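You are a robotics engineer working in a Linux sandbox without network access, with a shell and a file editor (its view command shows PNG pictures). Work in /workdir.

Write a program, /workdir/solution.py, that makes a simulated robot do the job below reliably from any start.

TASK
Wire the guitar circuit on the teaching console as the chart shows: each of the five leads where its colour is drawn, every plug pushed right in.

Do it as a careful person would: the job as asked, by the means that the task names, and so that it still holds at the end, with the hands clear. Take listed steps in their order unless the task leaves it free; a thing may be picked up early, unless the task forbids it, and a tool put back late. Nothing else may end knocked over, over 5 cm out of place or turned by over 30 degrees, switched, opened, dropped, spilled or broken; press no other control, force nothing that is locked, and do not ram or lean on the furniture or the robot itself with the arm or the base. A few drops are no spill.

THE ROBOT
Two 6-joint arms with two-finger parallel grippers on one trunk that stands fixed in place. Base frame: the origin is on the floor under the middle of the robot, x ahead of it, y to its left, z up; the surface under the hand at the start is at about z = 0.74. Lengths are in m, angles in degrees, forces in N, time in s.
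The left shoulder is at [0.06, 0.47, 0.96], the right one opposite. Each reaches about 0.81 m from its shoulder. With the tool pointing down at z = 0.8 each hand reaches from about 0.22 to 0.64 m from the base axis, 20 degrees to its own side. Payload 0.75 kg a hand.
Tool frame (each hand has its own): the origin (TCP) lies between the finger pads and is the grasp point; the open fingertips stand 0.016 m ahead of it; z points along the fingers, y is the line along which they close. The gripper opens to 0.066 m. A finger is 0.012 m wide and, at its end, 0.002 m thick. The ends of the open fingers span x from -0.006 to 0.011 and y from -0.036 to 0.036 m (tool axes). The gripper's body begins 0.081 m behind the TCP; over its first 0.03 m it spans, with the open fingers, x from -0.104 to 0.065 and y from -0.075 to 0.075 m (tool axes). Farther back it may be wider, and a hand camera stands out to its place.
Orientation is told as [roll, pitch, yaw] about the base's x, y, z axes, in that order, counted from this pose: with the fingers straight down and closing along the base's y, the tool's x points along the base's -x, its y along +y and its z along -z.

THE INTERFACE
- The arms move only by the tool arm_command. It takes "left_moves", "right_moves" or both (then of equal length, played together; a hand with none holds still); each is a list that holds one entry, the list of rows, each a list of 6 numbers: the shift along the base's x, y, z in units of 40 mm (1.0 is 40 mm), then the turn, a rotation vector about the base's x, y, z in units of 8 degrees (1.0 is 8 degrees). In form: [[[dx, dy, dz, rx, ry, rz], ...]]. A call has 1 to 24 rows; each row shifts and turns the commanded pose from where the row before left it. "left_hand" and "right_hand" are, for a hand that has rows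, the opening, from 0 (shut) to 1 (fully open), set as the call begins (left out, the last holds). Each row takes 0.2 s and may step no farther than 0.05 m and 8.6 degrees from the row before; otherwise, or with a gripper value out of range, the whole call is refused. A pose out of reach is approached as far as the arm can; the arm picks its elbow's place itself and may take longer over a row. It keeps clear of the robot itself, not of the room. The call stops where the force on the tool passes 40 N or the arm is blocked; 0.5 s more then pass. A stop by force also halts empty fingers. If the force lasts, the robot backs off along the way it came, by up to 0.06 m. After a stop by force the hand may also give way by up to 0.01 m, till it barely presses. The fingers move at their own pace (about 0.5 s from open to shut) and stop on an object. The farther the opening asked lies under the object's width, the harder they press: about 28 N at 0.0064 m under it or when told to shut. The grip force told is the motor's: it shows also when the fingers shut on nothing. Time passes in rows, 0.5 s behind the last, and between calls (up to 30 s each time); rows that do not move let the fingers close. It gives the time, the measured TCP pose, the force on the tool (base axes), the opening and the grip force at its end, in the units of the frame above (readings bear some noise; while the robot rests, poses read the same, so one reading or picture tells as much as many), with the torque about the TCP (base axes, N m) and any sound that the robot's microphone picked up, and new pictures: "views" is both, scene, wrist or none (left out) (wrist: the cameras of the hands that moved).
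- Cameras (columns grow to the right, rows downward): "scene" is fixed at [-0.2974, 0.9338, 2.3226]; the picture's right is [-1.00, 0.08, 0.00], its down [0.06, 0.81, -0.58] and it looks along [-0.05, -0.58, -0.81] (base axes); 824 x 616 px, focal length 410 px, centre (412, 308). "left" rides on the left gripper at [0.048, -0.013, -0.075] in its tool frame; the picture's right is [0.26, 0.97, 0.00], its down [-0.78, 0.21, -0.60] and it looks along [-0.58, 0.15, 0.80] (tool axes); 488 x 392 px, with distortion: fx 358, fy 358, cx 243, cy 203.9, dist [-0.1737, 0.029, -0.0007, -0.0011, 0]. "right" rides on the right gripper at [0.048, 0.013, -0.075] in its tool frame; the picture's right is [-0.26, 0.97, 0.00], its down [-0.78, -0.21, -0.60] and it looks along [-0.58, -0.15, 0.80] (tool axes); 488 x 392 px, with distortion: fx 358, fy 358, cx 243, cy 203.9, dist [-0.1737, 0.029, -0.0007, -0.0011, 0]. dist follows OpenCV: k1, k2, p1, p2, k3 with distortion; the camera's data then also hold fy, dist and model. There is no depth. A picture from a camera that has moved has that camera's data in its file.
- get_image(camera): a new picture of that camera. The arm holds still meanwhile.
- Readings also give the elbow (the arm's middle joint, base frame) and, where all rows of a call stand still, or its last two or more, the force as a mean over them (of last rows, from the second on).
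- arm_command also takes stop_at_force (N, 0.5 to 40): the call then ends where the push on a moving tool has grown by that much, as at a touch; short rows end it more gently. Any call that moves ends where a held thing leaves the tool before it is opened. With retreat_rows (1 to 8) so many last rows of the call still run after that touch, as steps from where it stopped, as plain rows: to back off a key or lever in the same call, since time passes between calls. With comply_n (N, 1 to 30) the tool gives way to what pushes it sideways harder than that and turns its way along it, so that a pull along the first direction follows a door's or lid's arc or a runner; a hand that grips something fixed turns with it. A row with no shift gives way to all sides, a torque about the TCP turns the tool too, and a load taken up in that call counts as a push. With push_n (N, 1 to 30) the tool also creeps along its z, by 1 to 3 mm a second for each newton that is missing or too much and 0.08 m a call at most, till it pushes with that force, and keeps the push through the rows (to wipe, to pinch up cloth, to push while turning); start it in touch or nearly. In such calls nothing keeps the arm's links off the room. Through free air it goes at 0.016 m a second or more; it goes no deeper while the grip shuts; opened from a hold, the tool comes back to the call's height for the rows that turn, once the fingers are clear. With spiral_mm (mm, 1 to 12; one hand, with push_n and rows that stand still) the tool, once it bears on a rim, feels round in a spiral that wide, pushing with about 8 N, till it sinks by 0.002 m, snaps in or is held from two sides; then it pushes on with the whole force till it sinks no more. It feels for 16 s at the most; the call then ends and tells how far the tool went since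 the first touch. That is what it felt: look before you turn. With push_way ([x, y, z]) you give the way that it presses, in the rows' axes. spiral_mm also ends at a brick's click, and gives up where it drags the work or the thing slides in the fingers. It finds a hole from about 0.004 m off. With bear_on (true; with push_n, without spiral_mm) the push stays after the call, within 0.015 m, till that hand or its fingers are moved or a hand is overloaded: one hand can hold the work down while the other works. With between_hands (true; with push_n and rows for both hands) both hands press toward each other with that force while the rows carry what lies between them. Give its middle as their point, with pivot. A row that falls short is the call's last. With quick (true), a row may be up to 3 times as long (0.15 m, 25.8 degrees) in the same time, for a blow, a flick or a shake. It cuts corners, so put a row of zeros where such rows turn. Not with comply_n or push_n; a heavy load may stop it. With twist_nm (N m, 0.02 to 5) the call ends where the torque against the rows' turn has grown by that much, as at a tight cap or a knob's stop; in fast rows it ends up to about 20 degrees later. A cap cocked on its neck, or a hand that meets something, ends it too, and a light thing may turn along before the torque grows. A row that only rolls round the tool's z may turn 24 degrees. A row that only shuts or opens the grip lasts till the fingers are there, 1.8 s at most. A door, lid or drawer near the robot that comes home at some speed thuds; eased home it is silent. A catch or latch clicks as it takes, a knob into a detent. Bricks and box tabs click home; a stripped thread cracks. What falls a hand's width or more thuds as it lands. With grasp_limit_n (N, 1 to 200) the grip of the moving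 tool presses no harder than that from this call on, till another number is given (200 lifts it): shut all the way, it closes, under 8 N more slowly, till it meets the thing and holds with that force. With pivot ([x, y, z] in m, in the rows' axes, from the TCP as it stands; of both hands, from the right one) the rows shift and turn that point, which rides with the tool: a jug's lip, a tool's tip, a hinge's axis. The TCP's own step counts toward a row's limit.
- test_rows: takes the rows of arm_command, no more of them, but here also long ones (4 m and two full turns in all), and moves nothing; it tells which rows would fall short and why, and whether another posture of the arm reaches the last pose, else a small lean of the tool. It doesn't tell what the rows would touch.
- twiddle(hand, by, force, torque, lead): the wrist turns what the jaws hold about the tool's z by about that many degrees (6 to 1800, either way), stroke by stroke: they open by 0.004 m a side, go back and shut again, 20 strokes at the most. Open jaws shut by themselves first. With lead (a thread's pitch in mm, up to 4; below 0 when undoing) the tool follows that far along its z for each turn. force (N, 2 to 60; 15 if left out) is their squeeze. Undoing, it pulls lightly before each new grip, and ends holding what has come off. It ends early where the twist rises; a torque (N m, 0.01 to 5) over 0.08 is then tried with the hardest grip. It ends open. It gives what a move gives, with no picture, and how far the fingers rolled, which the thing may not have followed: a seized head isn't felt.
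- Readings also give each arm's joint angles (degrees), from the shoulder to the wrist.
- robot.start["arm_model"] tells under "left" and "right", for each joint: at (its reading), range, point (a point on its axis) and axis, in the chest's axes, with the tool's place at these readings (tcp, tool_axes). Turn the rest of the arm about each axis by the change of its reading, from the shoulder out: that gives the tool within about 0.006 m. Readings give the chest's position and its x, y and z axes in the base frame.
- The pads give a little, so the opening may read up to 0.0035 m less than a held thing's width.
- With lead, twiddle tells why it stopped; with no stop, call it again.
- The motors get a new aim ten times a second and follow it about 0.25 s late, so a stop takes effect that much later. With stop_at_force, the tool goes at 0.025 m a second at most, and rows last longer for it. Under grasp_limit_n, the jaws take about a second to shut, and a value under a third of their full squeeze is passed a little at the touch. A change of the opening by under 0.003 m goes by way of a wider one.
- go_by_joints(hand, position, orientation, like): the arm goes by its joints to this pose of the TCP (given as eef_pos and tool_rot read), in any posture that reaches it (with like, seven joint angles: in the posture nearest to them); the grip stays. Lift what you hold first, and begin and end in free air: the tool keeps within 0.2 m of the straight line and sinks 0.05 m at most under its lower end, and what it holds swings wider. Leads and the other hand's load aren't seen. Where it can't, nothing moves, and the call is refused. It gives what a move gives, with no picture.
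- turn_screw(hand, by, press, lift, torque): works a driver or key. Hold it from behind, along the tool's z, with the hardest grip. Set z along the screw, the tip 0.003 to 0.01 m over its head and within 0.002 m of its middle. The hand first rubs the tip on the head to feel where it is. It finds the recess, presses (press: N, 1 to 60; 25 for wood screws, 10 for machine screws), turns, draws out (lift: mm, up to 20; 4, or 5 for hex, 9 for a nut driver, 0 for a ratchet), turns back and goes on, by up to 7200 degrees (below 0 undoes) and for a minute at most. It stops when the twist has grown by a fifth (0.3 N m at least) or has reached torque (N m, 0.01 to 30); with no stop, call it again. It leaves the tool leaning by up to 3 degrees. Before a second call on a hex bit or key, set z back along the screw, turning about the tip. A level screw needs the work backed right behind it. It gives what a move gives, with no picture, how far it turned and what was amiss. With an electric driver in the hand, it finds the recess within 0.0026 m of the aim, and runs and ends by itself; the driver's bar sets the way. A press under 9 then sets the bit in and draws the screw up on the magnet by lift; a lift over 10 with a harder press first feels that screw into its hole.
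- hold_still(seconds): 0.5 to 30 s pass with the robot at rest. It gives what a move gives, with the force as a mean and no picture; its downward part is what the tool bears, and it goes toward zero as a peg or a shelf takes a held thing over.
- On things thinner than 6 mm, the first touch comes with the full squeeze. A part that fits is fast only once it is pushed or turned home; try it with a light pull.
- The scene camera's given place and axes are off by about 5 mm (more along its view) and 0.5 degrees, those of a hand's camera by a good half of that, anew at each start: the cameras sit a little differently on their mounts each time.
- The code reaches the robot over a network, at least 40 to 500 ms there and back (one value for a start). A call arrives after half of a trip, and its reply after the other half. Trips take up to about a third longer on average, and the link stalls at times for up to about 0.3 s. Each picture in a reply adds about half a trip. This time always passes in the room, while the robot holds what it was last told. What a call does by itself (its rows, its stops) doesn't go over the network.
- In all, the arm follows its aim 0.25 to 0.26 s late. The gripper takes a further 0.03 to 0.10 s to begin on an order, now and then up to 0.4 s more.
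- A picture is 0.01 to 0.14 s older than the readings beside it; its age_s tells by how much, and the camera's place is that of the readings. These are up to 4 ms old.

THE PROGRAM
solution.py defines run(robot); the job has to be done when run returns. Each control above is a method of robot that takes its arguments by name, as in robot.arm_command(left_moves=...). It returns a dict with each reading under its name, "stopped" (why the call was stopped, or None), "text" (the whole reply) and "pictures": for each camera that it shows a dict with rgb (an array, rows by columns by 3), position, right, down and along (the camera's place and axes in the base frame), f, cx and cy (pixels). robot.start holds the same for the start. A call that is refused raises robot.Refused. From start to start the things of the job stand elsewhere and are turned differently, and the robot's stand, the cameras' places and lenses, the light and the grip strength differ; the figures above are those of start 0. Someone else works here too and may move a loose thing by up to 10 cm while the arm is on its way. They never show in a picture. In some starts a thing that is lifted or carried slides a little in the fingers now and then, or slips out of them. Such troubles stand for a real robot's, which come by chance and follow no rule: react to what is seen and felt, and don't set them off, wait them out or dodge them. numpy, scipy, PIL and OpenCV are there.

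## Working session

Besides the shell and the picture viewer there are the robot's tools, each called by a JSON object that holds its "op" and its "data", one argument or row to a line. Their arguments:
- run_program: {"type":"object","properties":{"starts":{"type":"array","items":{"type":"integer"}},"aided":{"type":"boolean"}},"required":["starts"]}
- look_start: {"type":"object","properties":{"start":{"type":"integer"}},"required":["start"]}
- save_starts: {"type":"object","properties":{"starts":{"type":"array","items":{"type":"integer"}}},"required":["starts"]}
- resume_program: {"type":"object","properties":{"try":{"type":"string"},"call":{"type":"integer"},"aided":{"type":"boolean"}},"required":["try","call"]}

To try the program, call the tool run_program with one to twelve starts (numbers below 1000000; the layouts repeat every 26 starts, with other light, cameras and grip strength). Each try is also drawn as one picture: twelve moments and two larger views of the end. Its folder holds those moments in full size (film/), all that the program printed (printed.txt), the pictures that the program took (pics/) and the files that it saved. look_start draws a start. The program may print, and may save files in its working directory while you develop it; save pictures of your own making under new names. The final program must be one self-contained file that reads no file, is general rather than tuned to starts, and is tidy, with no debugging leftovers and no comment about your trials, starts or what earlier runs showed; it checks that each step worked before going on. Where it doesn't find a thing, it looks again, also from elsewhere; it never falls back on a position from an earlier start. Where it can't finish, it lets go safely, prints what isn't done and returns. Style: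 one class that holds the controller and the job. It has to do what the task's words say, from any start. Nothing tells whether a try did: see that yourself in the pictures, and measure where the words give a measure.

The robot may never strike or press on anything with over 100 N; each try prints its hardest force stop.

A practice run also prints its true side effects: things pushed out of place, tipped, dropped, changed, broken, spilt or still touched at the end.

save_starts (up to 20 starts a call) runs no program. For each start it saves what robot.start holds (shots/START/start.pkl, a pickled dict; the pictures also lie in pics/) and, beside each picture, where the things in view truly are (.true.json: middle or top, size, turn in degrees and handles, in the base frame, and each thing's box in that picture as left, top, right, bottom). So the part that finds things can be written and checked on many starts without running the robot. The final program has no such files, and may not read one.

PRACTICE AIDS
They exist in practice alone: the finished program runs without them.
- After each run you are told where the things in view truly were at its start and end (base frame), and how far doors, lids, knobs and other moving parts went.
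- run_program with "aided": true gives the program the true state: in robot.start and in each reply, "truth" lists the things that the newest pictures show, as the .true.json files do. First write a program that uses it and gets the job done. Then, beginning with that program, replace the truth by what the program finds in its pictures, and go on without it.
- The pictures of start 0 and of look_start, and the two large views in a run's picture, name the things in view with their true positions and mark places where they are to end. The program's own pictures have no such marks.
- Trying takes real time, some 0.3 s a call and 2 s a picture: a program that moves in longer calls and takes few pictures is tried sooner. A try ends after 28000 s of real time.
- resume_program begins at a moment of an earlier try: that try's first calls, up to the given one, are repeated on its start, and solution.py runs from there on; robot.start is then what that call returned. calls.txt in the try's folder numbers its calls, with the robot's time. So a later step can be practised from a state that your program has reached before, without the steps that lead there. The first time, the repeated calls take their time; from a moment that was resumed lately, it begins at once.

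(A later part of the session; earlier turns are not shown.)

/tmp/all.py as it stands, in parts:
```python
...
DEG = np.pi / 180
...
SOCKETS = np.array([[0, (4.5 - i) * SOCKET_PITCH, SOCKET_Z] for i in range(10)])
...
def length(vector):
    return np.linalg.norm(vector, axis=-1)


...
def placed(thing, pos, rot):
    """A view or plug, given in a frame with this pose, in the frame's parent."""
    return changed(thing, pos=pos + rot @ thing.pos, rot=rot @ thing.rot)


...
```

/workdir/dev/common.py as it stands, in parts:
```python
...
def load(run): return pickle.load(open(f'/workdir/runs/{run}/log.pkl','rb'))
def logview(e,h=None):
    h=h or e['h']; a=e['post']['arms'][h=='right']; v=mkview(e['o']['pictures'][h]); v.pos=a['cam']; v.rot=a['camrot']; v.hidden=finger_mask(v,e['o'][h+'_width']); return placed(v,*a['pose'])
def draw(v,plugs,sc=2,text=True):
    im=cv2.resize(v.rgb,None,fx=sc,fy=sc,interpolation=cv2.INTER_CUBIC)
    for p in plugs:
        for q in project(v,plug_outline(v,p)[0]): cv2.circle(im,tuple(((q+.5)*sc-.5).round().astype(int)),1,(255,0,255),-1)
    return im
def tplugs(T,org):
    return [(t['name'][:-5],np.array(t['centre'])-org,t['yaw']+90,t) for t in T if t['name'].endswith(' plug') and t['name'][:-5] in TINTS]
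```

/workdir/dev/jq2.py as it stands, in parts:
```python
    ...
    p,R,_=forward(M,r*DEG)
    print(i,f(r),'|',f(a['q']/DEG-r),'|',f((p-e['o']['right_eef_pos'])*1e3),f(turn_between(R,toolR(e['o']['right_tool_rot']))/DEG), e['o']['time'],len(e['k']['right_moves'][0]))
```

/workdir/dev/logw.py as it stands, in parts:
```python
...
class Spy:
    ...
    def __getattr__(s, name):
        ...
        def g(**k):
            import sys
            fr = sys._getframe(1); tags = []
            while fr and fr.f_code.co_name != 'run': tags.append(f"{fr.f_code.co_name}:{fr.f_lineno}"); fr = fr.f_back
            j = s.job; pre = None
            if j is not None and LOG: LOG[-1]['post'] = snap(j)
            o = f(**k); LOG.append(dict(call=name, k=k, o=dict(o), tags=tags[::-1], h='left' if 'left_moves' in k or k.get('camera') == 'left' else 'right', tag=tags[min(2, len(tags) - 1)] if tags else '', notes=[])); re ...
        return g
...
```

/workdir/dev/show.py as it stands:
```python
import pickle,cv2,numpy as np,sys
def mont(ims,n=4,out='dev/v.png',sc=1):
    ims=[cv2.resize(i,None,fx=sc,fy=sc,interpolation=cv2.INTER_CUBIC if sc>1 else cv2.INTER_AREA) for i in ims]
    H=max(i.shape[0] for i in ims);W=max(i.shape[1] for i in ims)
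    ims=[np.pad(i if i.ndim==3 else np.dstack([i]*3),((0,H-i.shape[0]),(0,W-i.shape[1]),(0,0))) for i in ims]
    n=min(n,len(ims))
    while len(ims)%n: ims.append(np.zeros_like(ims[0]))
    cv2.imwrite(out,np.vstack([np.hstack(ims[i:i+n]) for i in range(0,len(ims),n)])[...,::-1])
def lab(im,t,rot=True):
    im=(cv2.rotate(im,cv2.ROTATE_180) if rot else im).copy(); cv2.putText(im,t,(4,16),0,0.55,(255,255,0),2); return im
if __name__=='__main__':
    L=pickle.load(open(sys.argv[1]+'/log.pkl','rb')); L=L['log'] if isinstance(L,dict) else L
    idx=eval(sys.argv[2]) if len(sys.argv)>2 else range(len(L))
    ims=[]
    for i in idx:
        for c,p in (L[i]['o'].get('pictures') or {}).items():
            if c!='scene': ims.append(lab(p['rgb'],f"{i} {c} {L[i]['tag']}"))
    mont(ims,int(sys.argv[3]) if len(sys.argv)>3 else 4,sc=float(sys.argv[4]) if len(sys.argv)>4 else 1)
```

View /workdir/dev/v.png

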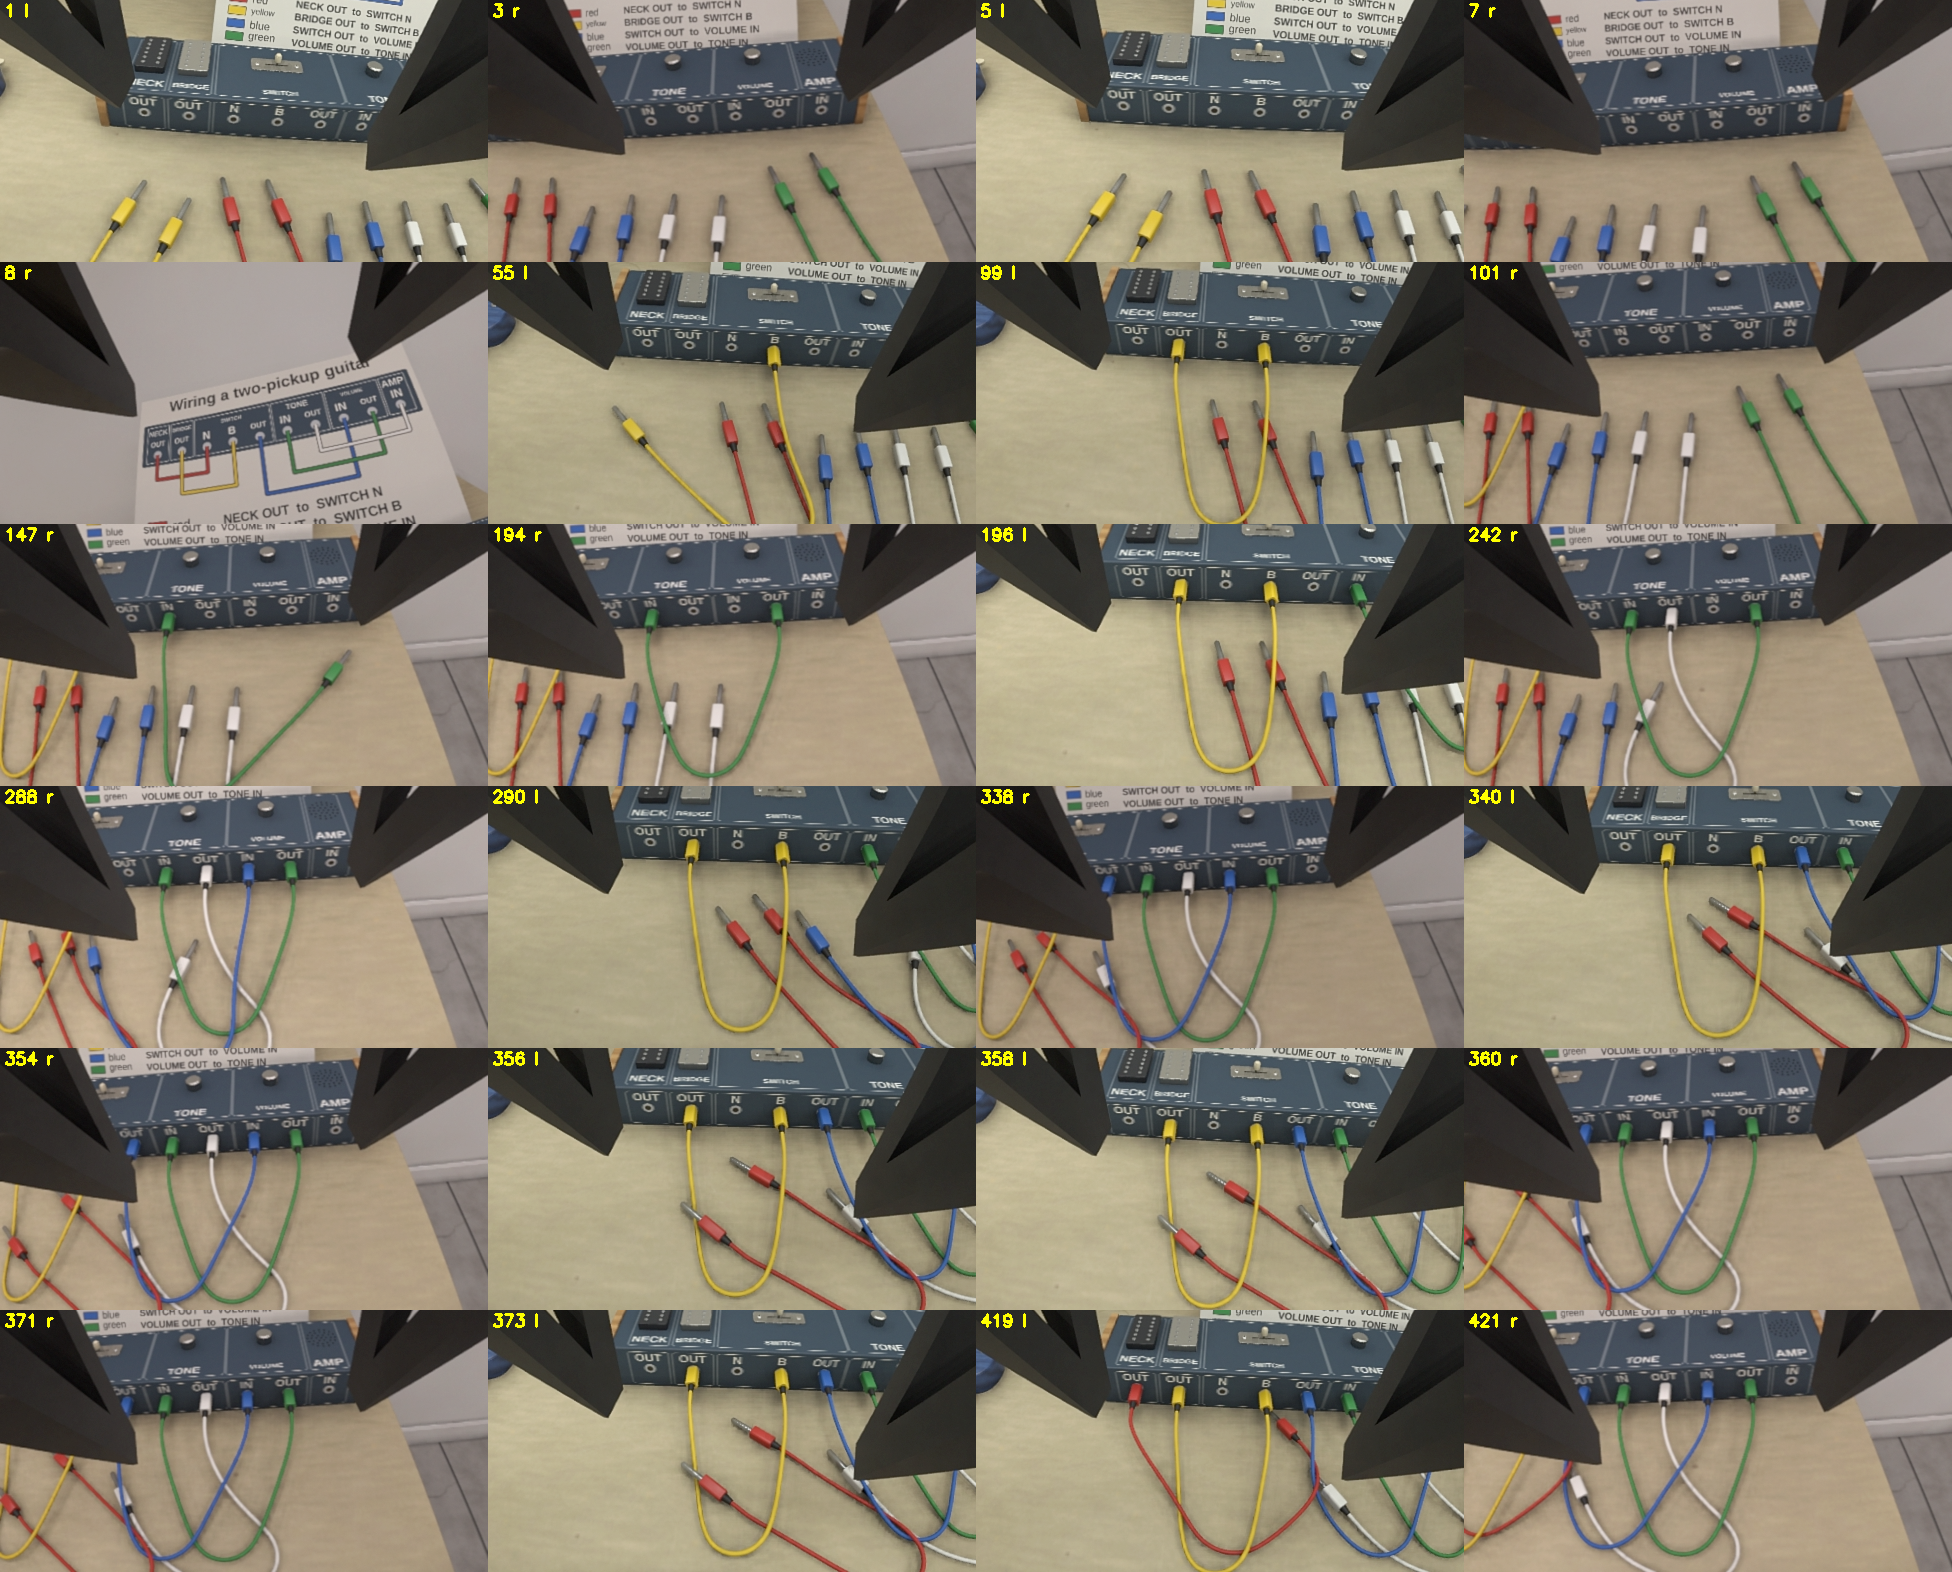

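```bash
cd /workdir/dev; cat > sf.py <<'E'
from common import *
# python3 sf.py "[('RUN',[idx])]" ncols scale : pictures with the believed target; prints truth near
ims=[]
for r,idx in eval(sys.argv[1]):
    L=load(r)['log']
    for i in idx:
        e=L[i]
        while e['h'] not in (e['o'].get('pictures') or {}): i-=1; e=L[i]
        v=logview(e); v.rgb=(255*(v.rgb/255.)**.8).astype(np.uint8)
        ps=[Record(**n[1]) for n in e['notes'] if n[0] in('hover','near')]; a=e['post']['arms'][e['h']=='right']
        if a['plug']: ps.append(placed(Record(**a['plug']),*a['pose']))
        im=cv2.rotate(draw(v,[p for p in ps if (p.pos-v.pos)@v.rot[:,2]>.05]),cv2.ROTATE_180); sc=float(sys.argv[3])/2
        ims.append(lab(cv2.resize(im,None,fx=sc,fy=sc,interpolation=cv2.INTER_AREA),f"{r[4:]} {i} {e['h'][0]}",False))
        if 'truth' in e['o']:
            T=tplugs(e['o']['truth'],e['post']['belief'][:3]); tip=a['pose'][0]
            T=[t for t in T if length((t[1]-tip)[:2])<.06 and not (t[1][0]>-.01 and t[1][2]>.028)]
            print(r[4:],i,[f"{p.colour} {p.pos*1e3} b{p.barrel:.2f} s{p.sleeve:.2f}" for p in ps],'T',[f"{t[0]} {(t[1]*1e3).round()} h{t[2]:.0f} t{t[3]['tilt']}" for t in T])
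mont(ims,int(sys.argv[2]),'v.png')
E
python3 sf.py "[('023_start1',[355,362,541]),('023_start5',[357,449,456]),('023_start15',[405,412,570]),('023_start21',[410,491,496]),('023_start23',[201]),('023_start21',[419,506]),('023_start5',[537])]" 4 1
```

```text
start1 355 ['red [-114.32  139.58    6.76] b0.04 s0.20'] T ['red [-103.  141.    8.] h30 t90', 'red [-81. 104.   7.] h31 t90']
start1 362 ['red [-112.08  138.24    6.53] b0.07 s0.19'] T ['red [-102.  139.    8.] h30 t90', 'red [-81. 104.   7.] h31 t90']
start1 541 [] T ['red [-77. 101.   7.] h10 t90']
start5 357 [] T ['red [-146.  170.   11.] h49 t94']
start5 449 ['red [-21.46  42.74   7.83] b0.06 s0.14'] T ['red [-25.  35.  10.] h46 t82', 'white [-103.  -19.    8.] h9 t90']
start5 456 [] T ['red [-32.  32.   9.] h27 t82', 'white [-101.  -18.    8.] h11 t90']
start15 405 ['red [-62.26  91.11   6.81] b0.06 s-0.07'] T ['red [-47.  98.   9.] h3 t90']
start15 412 [] T ['blue [-51. -54.   9.] h-33 t90']
start15 570 ['red [-70.16  31.77   6.57] b0.13 s0.33'] T ['red [-63.  21.  10.] h-3 t87']
start21 410 ['red [-67.7   48.21   7.46] b0.06 s0.10'] T ['red [-60.  47.   8.] h1 t90', 'blue [-95.  28.   8.] h-30 t86']
start21 491 [] T ['blue [-37. 138.  19.] h11 t78']
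start21 496 [] T ['blue [-37. 138.  19.] h11 t78']
start23 201 ['blue [-73.62  19.32   6.37] b0.13 s0.23'] T ['red [-109.   62.    7.] h-10 t90', 'blue [-65.  22.   8.] h-22 t90', 'blue [-85. -33.   7.] h-23 t90']
start21 419 ['red [-60.58  41.27   7.4 ] b0.09 s0.02'] T ['red [-51.  34.   8.] h-6 t90', 'blue [-87.  18.   8.] h-37 t86']
start21 506 ['blue [-33.03 133.14   4.92] b0.08 s-0.11'] T ['blue [-34. 130.   9.] h11 t82']
start5 537 ['red [-41.69   8.98   5.67] b-0.12 s0.78'] T ['red [-39.  -1.   9.] h-17 t85']
```

View /workdir/dev/v.png

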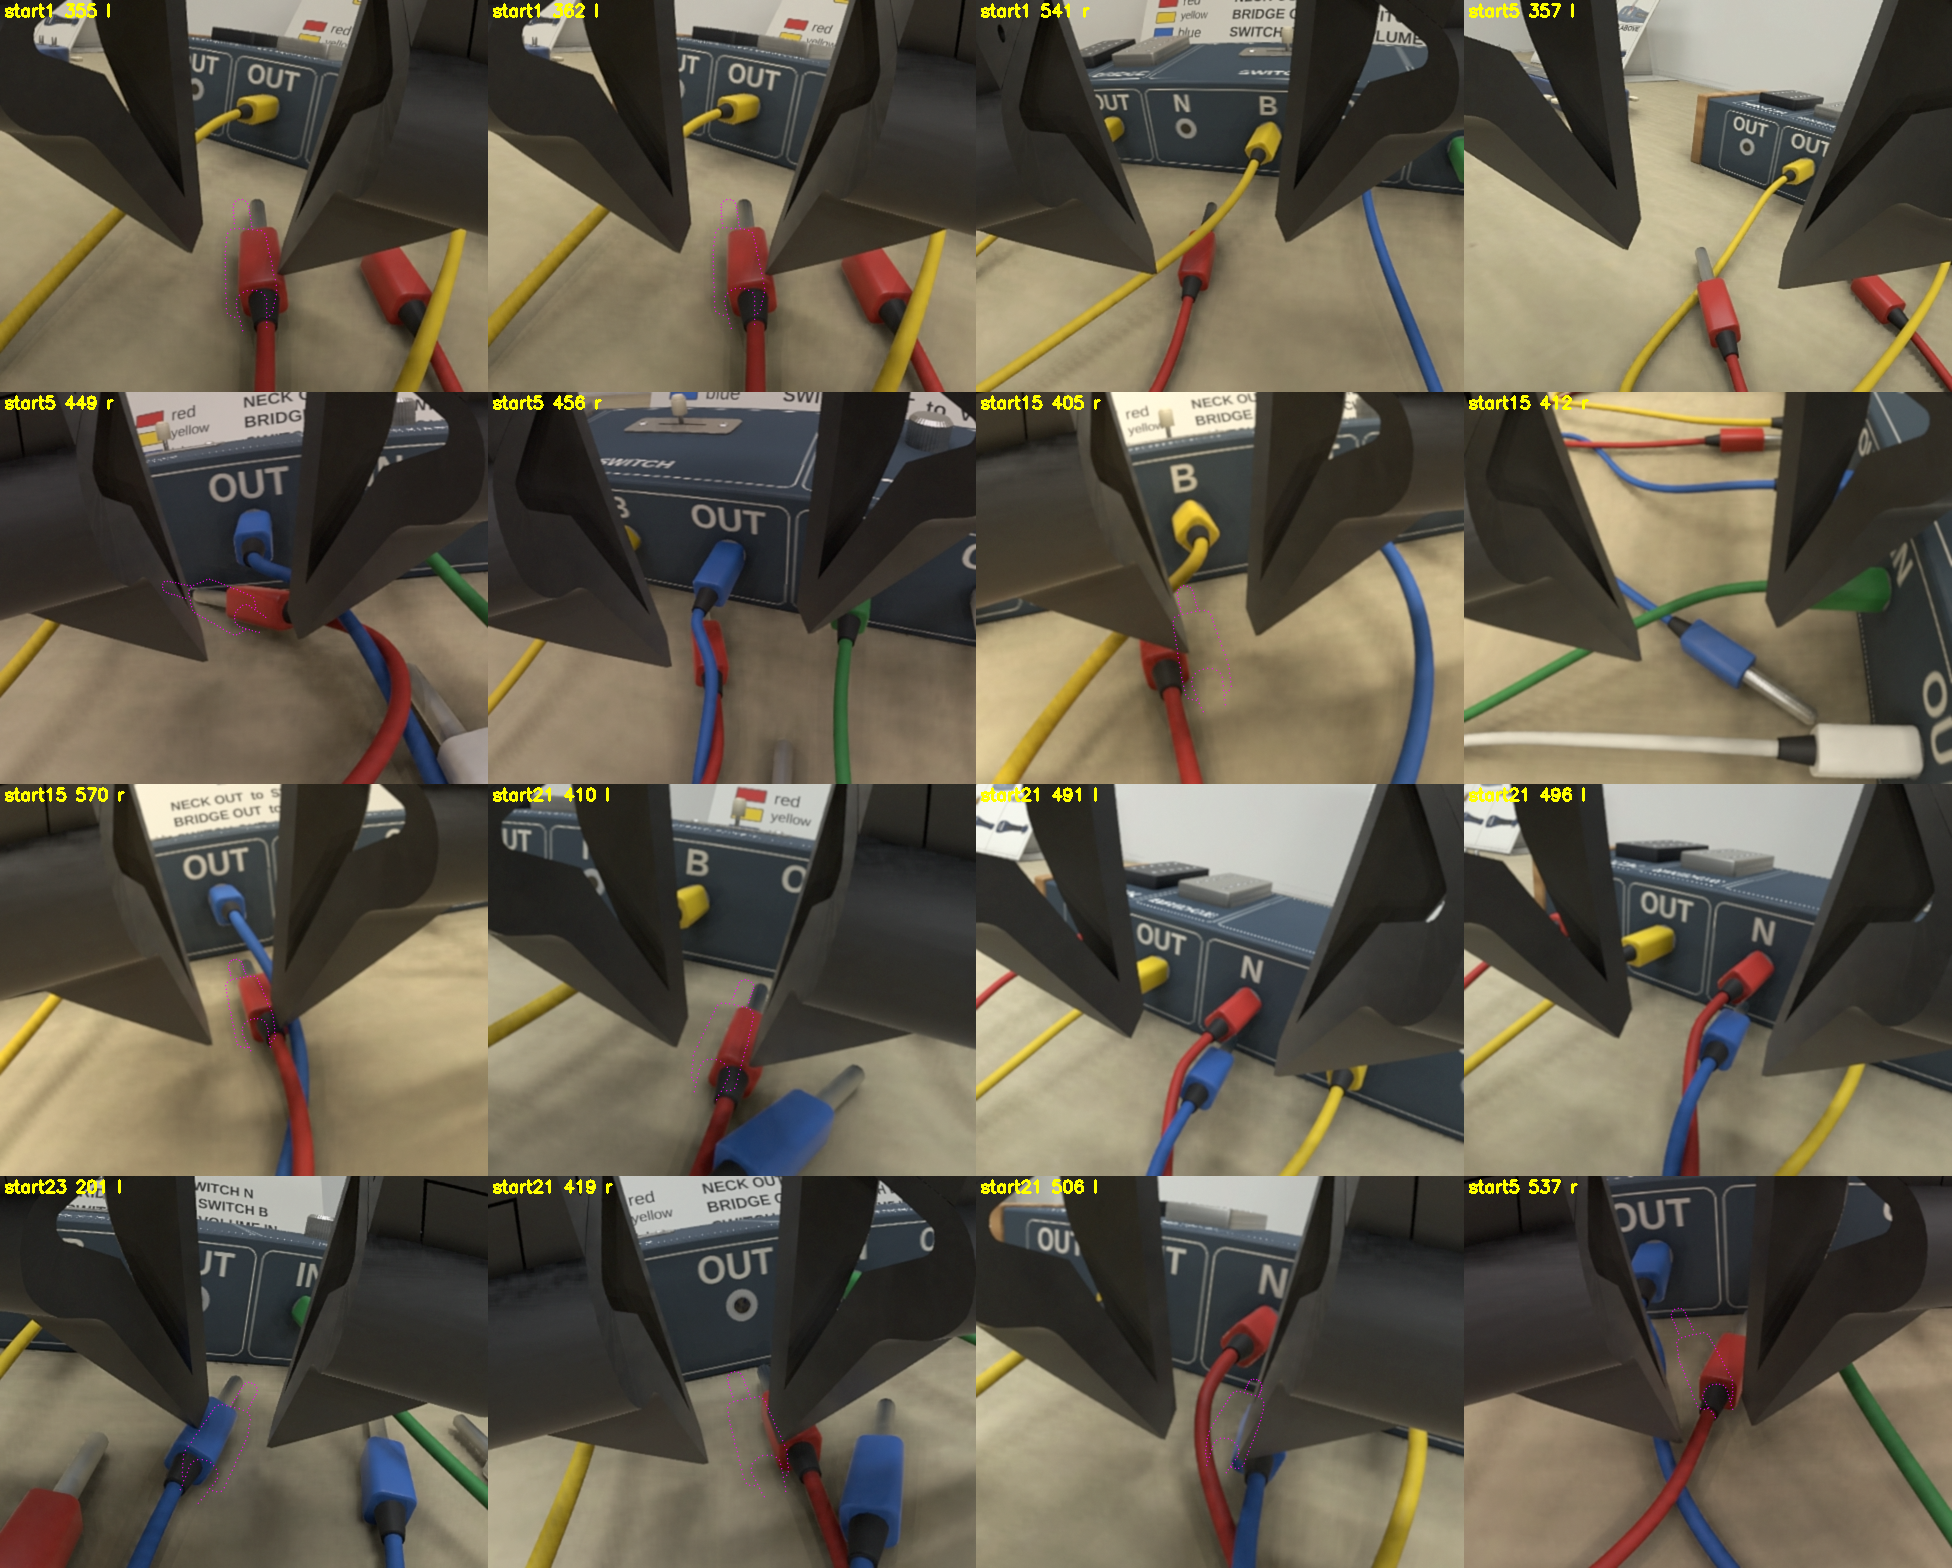

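```bash
cd /workdir/dev; python3 lg.py 023_start0 "list(range(107,116))+list(range(421,435))+list(range(491,502))+list(range(603,611))" | cut -c1-210
```

```text
107 r pick/travel [-4. -7.  2.] 39.9    | hover white [-107.46 -102.01    6.57] r[ 0.02 -0.28  3.48] b0.86 s0.82 ; landing 0.0 0.0 False
108 r take/pick [-3. -4.  1.] 0.0    | 
109 r take/pick [-5. -6.  2.] 0.0    | 
110 r take/pick [-4. -5.  1.] 20.2    | near white [-107.3  -102.06    6.53] r[-0.14 -0.47  3.56] b0.88 s0.69
111 r take/pick [-5. -7.  1.] 20.2    | 
112 r take/pick [2. 2. 1.] 20.2    | grasp [ 0.9 -0.5  0.8]
113 r pick/close_on [0. 4. 4.] 11.5   T[442. -63. 747.] 3 90 | 
114 r pick/lift [-1. -2. -4.] 0.0    | 
115 r recover/let_go [ 0. -0. -4.] 23.0    | 
421 r travel/park [4. 3. 3.] 65.8    | 
422 l pick/travel [-5.  8.  1.] 40.0    | hover blue [-71.67  38.85   6.39] r[-0.48 -0.56 31.46] b0.97 s0.59 ; landing 0.0 0.0 False
423 l take/pick [-4.  8.  1.] 0.0    | 
424 l take/pick [-3.  2.  4.] 0.0    | 
425 l take/pick [-6.  7.  2.] 20.2    | near blue [-68.23  40.15   4.88] r[ 0.18 -0.5  35.38] b0.97 s0.69
426 l take/pick [-8.  9.  3.] 20.0    | 
427 l take/pick [-11.  12.   9.] 21.1    | grasp [-1.1 -3.4  4.1]
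428 l pick/close_on [ 1. -1.  2.] 16.5  stopped in row 1 (left hand): the force on the tool passed its limit at 40 N (the readings are from after the stop); the commanded pose is now the measured one  | 
429 l pick/close_on [-4.  5.  1.] 12.2   T[478.  83. 747.] 35 90 | 
430 l pick/lift [  7. -10.  -3.] 12.2   T[454.  85. 748.] 36 90 | 
431 l pick/lift [-1.  2. -4.] 12.2   T[454.  82. 800.] 34 105 | held blue [ 3.96  0.56 18.33] r[ -2.36 -16.47   1.9 ] b0.96 s0.86 True
432 l plug_in/bring_tip [ 6. -8. -3.] 12.2   T[451.  66. 800.] 1 88 | 
433 l approach/bring_tip [-6.  6.  2.] 12.2   T[464.  70. 786.] 0 89 | held blue [ 4.09  0.68 18.72] r[ -2.54 -15.8    1.3 ] b0.93 s0.88 True
434 l recover/lift [ 7. -7. -3.] 12.2   T[451.  70. 792.] 0 88 | 
491 r travel/park [4. 4. 2.] 65.8    | 
492 l pick/travel [-3.  5.  2.] 40.1    | hover red [-147.88  137.8     6.47] r[ 1.27 -0.14  7.58] b0.97 s0.80 ; landing 6.0 0.0 False
493 l take/pick [-3.  4.  1.] 0.0    | 
494 l take/pick [-8.  4. 11.] 0.0    | 
495 l take/pick [-4.  4.  2.] 20.2    | near red [-145.83  136.23    6.31] r[ 1.17 -0.66  7.61] b0.95 s0.58
496 l take/pick [-3.  2.  3.] 20.2    | 
497 l take/pick [-6.  4.  4.] 20.0    | 
498 l take/pick [ 4. -5. -3.] 20.0    | grasp [ 4.  -1.   1.6]
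499 l pick/close_on [ 4. -3.  0.] 12.0   T[403. 175. 747.] 7 91 | 
500 l pick/lift [-1.  1. -4.] 0.3    | 
501 l recover/let_go [ 1. -2. -3.] 22.9    | 
603 r travel/park [4. 3. 2.] 65.8    | 
604 l pick/travel [-6.  3.  3.] 39.9    | hover yellow [-36.62 230.9    6.5 ] r[  0.55  -0.72 -33.08] b0.95 s0.30 ; landing -19.0 -9.0 True
605 l take/pick [-3. -1.  2.] 0.0    | 
606 l take/pick [-5.  2.  3.] 0.0    | 
607 l take/pick [-11.  -1.   5.] 19.2    | near yellow [-35.1  235.42   6.66] r[ -0.74   0.13 -34.81] b0.61 s0.02
608 l take/pick [-28.   0.  21.] 17.4    | 
609 l take/pick [-5. -1.  9.] 18.5  stopped in row 3 (left hand): the force on the tool passed its limit at 47 N (the readings are from after the stop); the commanded pose is now the measured one  | 
610 l recover/let_go [ 0. -2.  5.] 22.5    | 
```

```bash
cd /workdir/dev; python3 sf.py "[('023_start0',[107,110,114,421,424,430,433,491,494,500,603,606,762,765,770]),('023_start1',[543,546,552]),('023_start5',[422,425])]" 5 .8 >/dev/null
```

```text
Traceback (most recent call last):
  File "/workdir/dev/sf.py", line 17, in <module>
    print(r[4:],i,[f"{p.colour} {p.pos*1e3} b{p.barrel:.2f} s{p.sleeve:.2f}" for p in ps],'T',[f"{t[0]} {(t[1]*1e3).round()} h{t[2]:.0f} t{t[3]['tilt']}" for t in T])
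                                              ^^^^^^^^
AttributeError: 'types.SimpleNamespace' object has no attribute 'barrel'
```

```bash
cd /workdir/dev; sed -i 's/b{p.barrel:.2f} s{p.sleeve:.2f}/b{vars(p).get("barrel",0):.2f}/' sf.py; python3 - <<'E'
from common import *
L=load('023_start0')['log']
for i in (114,500,770):
    print(i,L[i]['o']['text'][:330].replace('\n',' | '), len(L[i]['k'].get('left_moves',L[i]['k'].get('right_moves'))[0]))
E
python3 lg.py 023_start0 "list(range(762,772))" | cut -c1-210; python3 lg.py 023_start1 "list(range(483,491))+list(range(543,554))" | cut -c1-210;  python3 lg.py 023_start5 "list(range(422,429))" | cut -c1-210
python3 sf.py "[('023_start0',[107,110,114,422,425,431,492,495,500,604,607,765,770]),('023_start1',[486,543,546,552]),('023_start5',[422,425])]" 5 .8 >/dev/null
```

```text
114 time: 215.2 | left_eef_pos: [0.2724, 0.3593, 0.9955] | left_tool_rot: [0.2, -11.7, 1.9] | left_force: [1.4, -1.7, -0.5] | left_moment: [0.05, 0.01, 0.01] | left_width: 0.0653 | left_grasp_force: 0.1 | left_joint angles: [33.2, -27.9, 0.0, 129.8, -7.4, 68.8, 37.2] | left_elbow: [-0.0125, 0.5185, 1.25] | right_eef_pos: [0.4288, -0.0562, 0.8105] | rig 5
500 time: 879.0 | left_eef_pos: [0.3939, 0.1692, 0.8084] | left_tool_rot: [-1.4, -23.4, 9.4] | left_force: [-1.1, 1.4, -4.4] | left_moment: [-0.14, -0.08, -0.07] | left_width: 0.0003 | left_grasp_force: 21.8 | left_joint angles: [50.5, 26.4, 0.0, 108.2, -33.6, 36.7, 85.2] | left_elbow: [0.1796, 0.3249, 1.2022] | right_eef_pos: [0.2706, -0.362, 0.9951 5
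770 time: 1441.5 | left_eef_pos: [0.2643, 0.3552, 1.0063] | left_tool_rot: [-2.2, -12.1, 0.5] | left_force: [3.2, -1.9, 0.5] | left_moment: [-0.01, -0.07, -0.01] | left_width: 0.0399 | left_grasp_force: 0.1 | left_joint angles: [33.4, -30.6, 0.0, 129.6, -5.1, 69.7, 34.9] | left_elbow: [-0.024, 0.5272, 1.2503] | right_eef_pos: [0.415, 0.0014, 0.8092] |  5
762 l travel/park [ 6. -2.  2.] 39.9    | 
763 r pick/travel [-5. -8.  1.] 39.4    | hover green [-122.3   -44.01    6.54] r[ 3.46  0.01 17.86] b0.81 s0.61 ; landing 0.0 0.0 False
764 r take/pick [-2. -6.  1.] 0.0    | 
765 r take/pick [-5. -7.  6.] 0.0    | 
766 r take/pick [1. 3. 2.] 19.7    | near green [-120.94  -43.21    6.66] r[-8.08 -1.89 19.79] b0.94 s0.65
767 r take/pick [-3. -6.  3.] 19.7    | 
768 r take/pick [-4. -5.  3.] 19.7    | grasp [0.4 0.1 0.6]
769 r pick/close_on [-5. -7.  3.] 13.1   T[427.  -1. 748.] 20 90 | 
770 r pick/lift [-1. -1. -4.] 0.0    | 
771 r recover/let_go [-1. -1. -4.] 23.2    | 
483 r pick/travel [-4. -7.  1.] 39.4    | hover red [-113.44  139.75    6.46] r[-1.05 -0.67 30.06] b1.00 s0.64 ; landing -19.0 0.0 False
484 r take/pick [-2. -3.  2.] 0.0    | 
485 r take/pick [0. 2. 2.] 0.0    | 
486 r take/pick [ 1.  2. -0.] 20.1    | near red [-112.34  140.23    5.98] r[-1.84 -1.3  30.05] b0.98 s0.64
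487 r take/pick [-4. -6.  3.] 20.1    | 
488 r take/pick [-6. -8.  5.] 20.1    | grasp [-0.   0.2  0.6]
489 r pick/close_on [-5. -7.  3.] 11.6    | 
490 r recover/let_go [0. 3. 1.] 22.4    | 
543 r pick/travel [-3. -6.  2.] 39.7    | hover red [-86.14  96.99   6.46] r[ 1.6  -0.41  3.72] b0.56 s0.72 ; landing -30.0 0.0 True
544 r take/pick [-2. -4.  3.] 0.2    | 
545 r take/pick [-3. -6.  3.] 0.2    | 
546 r take/pick [ 2.  6. -4.] 20.1    | near red [-83.94  98.19   5.75] r[-0.53 -0.43 10.57] b0.71 s0.57
547 r take/pick [ 3.  7. -4.] 20.1    | 
548 r take/pick [-4. -5.  3.] 20.1    | 
549 r take/pick [-6. -6.  6.] 20.3    | grasp [-3.3  3.8  1.5]
550 r pick/close_on [-5. -3.  4.] 11.6   T[424. -56. 746.] 8 89 | 
551 r pick/lift [ 3.  3. -5.] 11.6   T[384. -68. 750.] 8 90 | 
552 r pick/lift [ 0. -1. -5.] 11.6   T[379. -63. 797.] 9 90 | held red [-5.43 -0.06 17.82] r[ 1.71 10.02  0.01] b0.40 s0.40 True
553 r recover/lift [ 1.  1. -4.] 11.6   T[379. -62. 799.] 9 90 | 
422 r pick/travel [-4. -6.  3.] 39.9    | hover red [-34.63  54.96   6.36] r[-0.4   1.3  30.91] b0.94 s0.67 ; landing -12.0 5.0 False
423 r take/pick [-4. -5.  1.] 0.0    | 
424 r take/pick [-5. -6.  2.] 0.0    | 
425 r take/pick [ 2.  7. -4.] 23.7    | near red [-30.12  47.54   6.42] r[-1.62 -0.11 37.  ] b0.62 s0.36
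426 r take/pick [-14.   1.  18.] 23.7    | 
427 r take/pick [-6. -4.  7.] 23.9  stopped in row 3 (right hand): the force on the tool passed its limit at 44 N (the readings are from after the stop); the commanded pose is now the measured one  | 
428 r recover/let_go [-2.  1.  0.] 27.4    | 
```

View /workdir/dev/v.png

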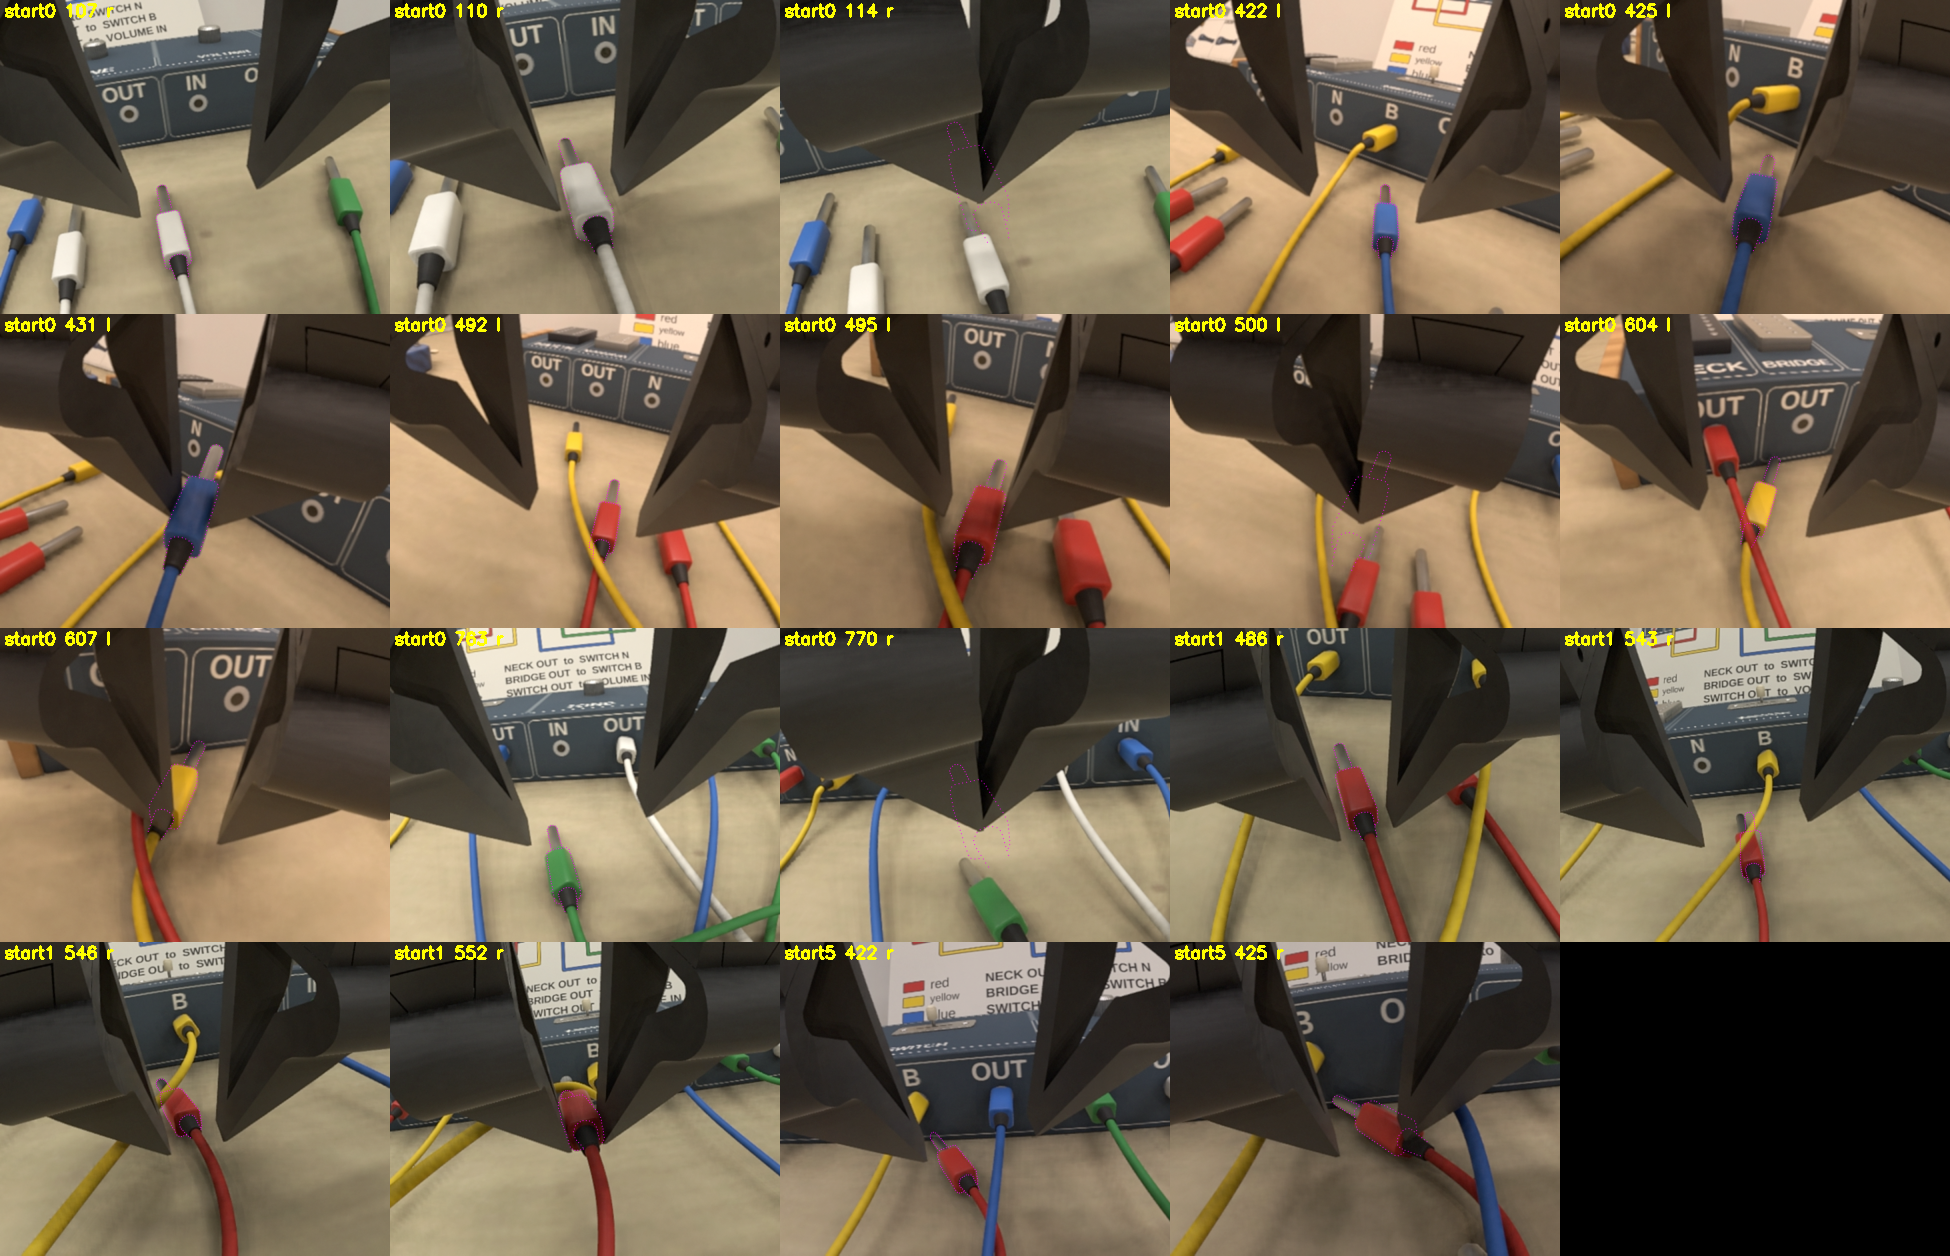

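```bash
cd /workdir/dev; cat > pd.py <<'E'
from common import *
for r in sys.argv[1:]:
    L=load(r)['log']; steps=[i for i,e in enumerate(L) if any(n[0]=='step' for n in e['notes'])]
    def state(lo,hi):
        best={}
        for i in range(lo,hi):
            if 'truth' in L[i]['o'] and 'look_from' in str(L[i]['tags']):
                for k,(c,p,h,t) in enumerate(tplugs(L[i]['o']['truth'],L[-1]['post']['belief'][:3])):
                    p=p-.01*np.array([np.cos(h*DEG),np.sin(h*DEG),0])
                    if not any(length(p-q[0])<.004 for q in best.get(c,[])): best.setdefault(c,[]).append((p,h))
        return best
    done=set()
    for a,i in enumerate(steps[:-1]):
        _,c,s=[n for n in L[i]['notes'] if n[0]=='step'][0]; k=steps[a+1]
        if s not in L[k-3]['post']['seated'] or c in done: continue
        done.add(c)
        b=state(max(i-8,0),i+1).get(c,[]); af=[x for x in state(k-4,k+1).get(c,[]) if x[0][2]<.025]
        hv=[n[1] for e in L[i:i+4] for n in e['notes'] if n[0]=='hover']
        if not hv or not af: continue
        b=[x for x in b if length(x[0]-hv[0]['pos'])>.015]
        if not b: continue
        f=lambda p:f'({p[0]*1e3:.0f},{p[1]*1e3:.0f})'
        side=np.sign(b[0][0][1]-hv[0]['pos'][1])
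        print(r[4:],c,s,'plug',f(hv[0]['pos']),f'toward {side*(SOCKETS[s,1]-hv[0]["pos"][1])*1e3:.0f}','partner',f(b[0][0]),f'h{b[0][1]:.0f} ->',f(af[0][0]),f'h{af[0][1]:.0f}')
E
python3 pd.py 023_start0 023_start1 023_start5 023_start15 023_start21 023_start23 022_start0 022_start1 022_start5
```

```text
start0 yellow 3 plug (-122,240) toward -158 partner (-98,289) h-25 -> (-94,283) h39
start0 white 9 plug (-106,-101) toward -147 partner (-109,-50) h4 -> (-105,-54) h45
start0 green 8 plug (-106,-202) toward -9 partner (-123,-253) h-19 -> (-122,-256) h-9
start0 blue 7 plug (-74,-9) toward -128 partner (-72,39) h-2 -> (-71,37) h26
start0 red 0 plug (-145,133) toward -115 partner (-147,97) h18 -> (-127,90) h-41
start1 yellow 3 plug (-89,248) toward -166 partner (-102,301) h13 -> (-100,299) h42
start1 white 6 plug (-91,-155) toward -73 partner (-63,-202) h34 -> (-41,-200) h19
start1 blue 7 plug (-76,-17) toward -121 partner (-91,36) h16 -> (-89,36) h33
start1 green 5 plug (-73,-258) toward -230 partner (-66,-306) h-11 -> (-83,-275) h-53
start1 red 0 plug (-111,140) toward -107 partner (-90,99) h31 -> (-87,100) h10
start5 yellow 3 plug (-139,195) toward -112 partner (-124,248) h-20 -> (-118,246) h45
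start5 green 5 plug (-105,-186) toward -159 partner (-91,-237) h17 -> (-90,-233) h-40
start5 white 6 plug (-142,-115) toward 33 partner (-141,-60) h-5 -> (-137,-56) h-21
start5 blue 7 plug (-137,-15) toward -122 partner (-155,34) h-4 -> (-122,52) h24
start5 red 0 plug (-149,161) toward -86 partner (-85,109) h54 -> (-41,55) h30
start15 yellow 3 plug (-114,249) toward -166 partner (-114,297) h-1 -> (-110,293) h44
start15 green 5 plug (-93,-199) toward -171 partner (-65,-250) h33 -> (-63,-244) h-34
start15 blue 4 plug (-64,19) toward -9 partner (-84,-32) h-19 -> (-59,-46) h-1
start15 white 6 plug (-75,-89) toward -7 partner (-80,-149) h-3 -> (-79,-150) h3
start15 red 0 plug (-110,127) toward -120 partner (-92,78) h20 -> (-65,81) h3
start21 green 5 plug (-87,-189) toward -162 partner (-100,-236) h-13 -> (-98,-234) h-44
start21 yellow 3 plug (-93,194) toward -111 partner (-122,244) h30 -> (-121,245) h38
start21 red 0 plug (-135,129) toward -119 partner (-110,86) h33 -> (-88,55) h5
start21 white 6 plug (-136,-93) toward -11 partner (-133,-135) h-4 -> (-100,-159) h-6
start21 blue 7 plug (-127,-51) toward -87 partner (-119,38) h-21 -> (-108,38) h-29
start23 yellow 3 plug (-60,202) toward -119 partner (-73,256) h10 -> (-73,255) h33
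start23 green 5 plug (-60,-190) toward -162 partner (-68,-243) h-5 -> (-67,-240) h-38
start23 blue 4 plug (-73,20) toward -8 partner (-94,-30) h-23 -> (-94,-31) h-14
start23 white 9 plug (-102,-138) toward -109 partner (-101,-84) h-4 -> (-101,-83) h-2
start23 red 0 plug (-99,119) toward -128 partner (-119,63) h-10 -> (-110,51) h-23
```

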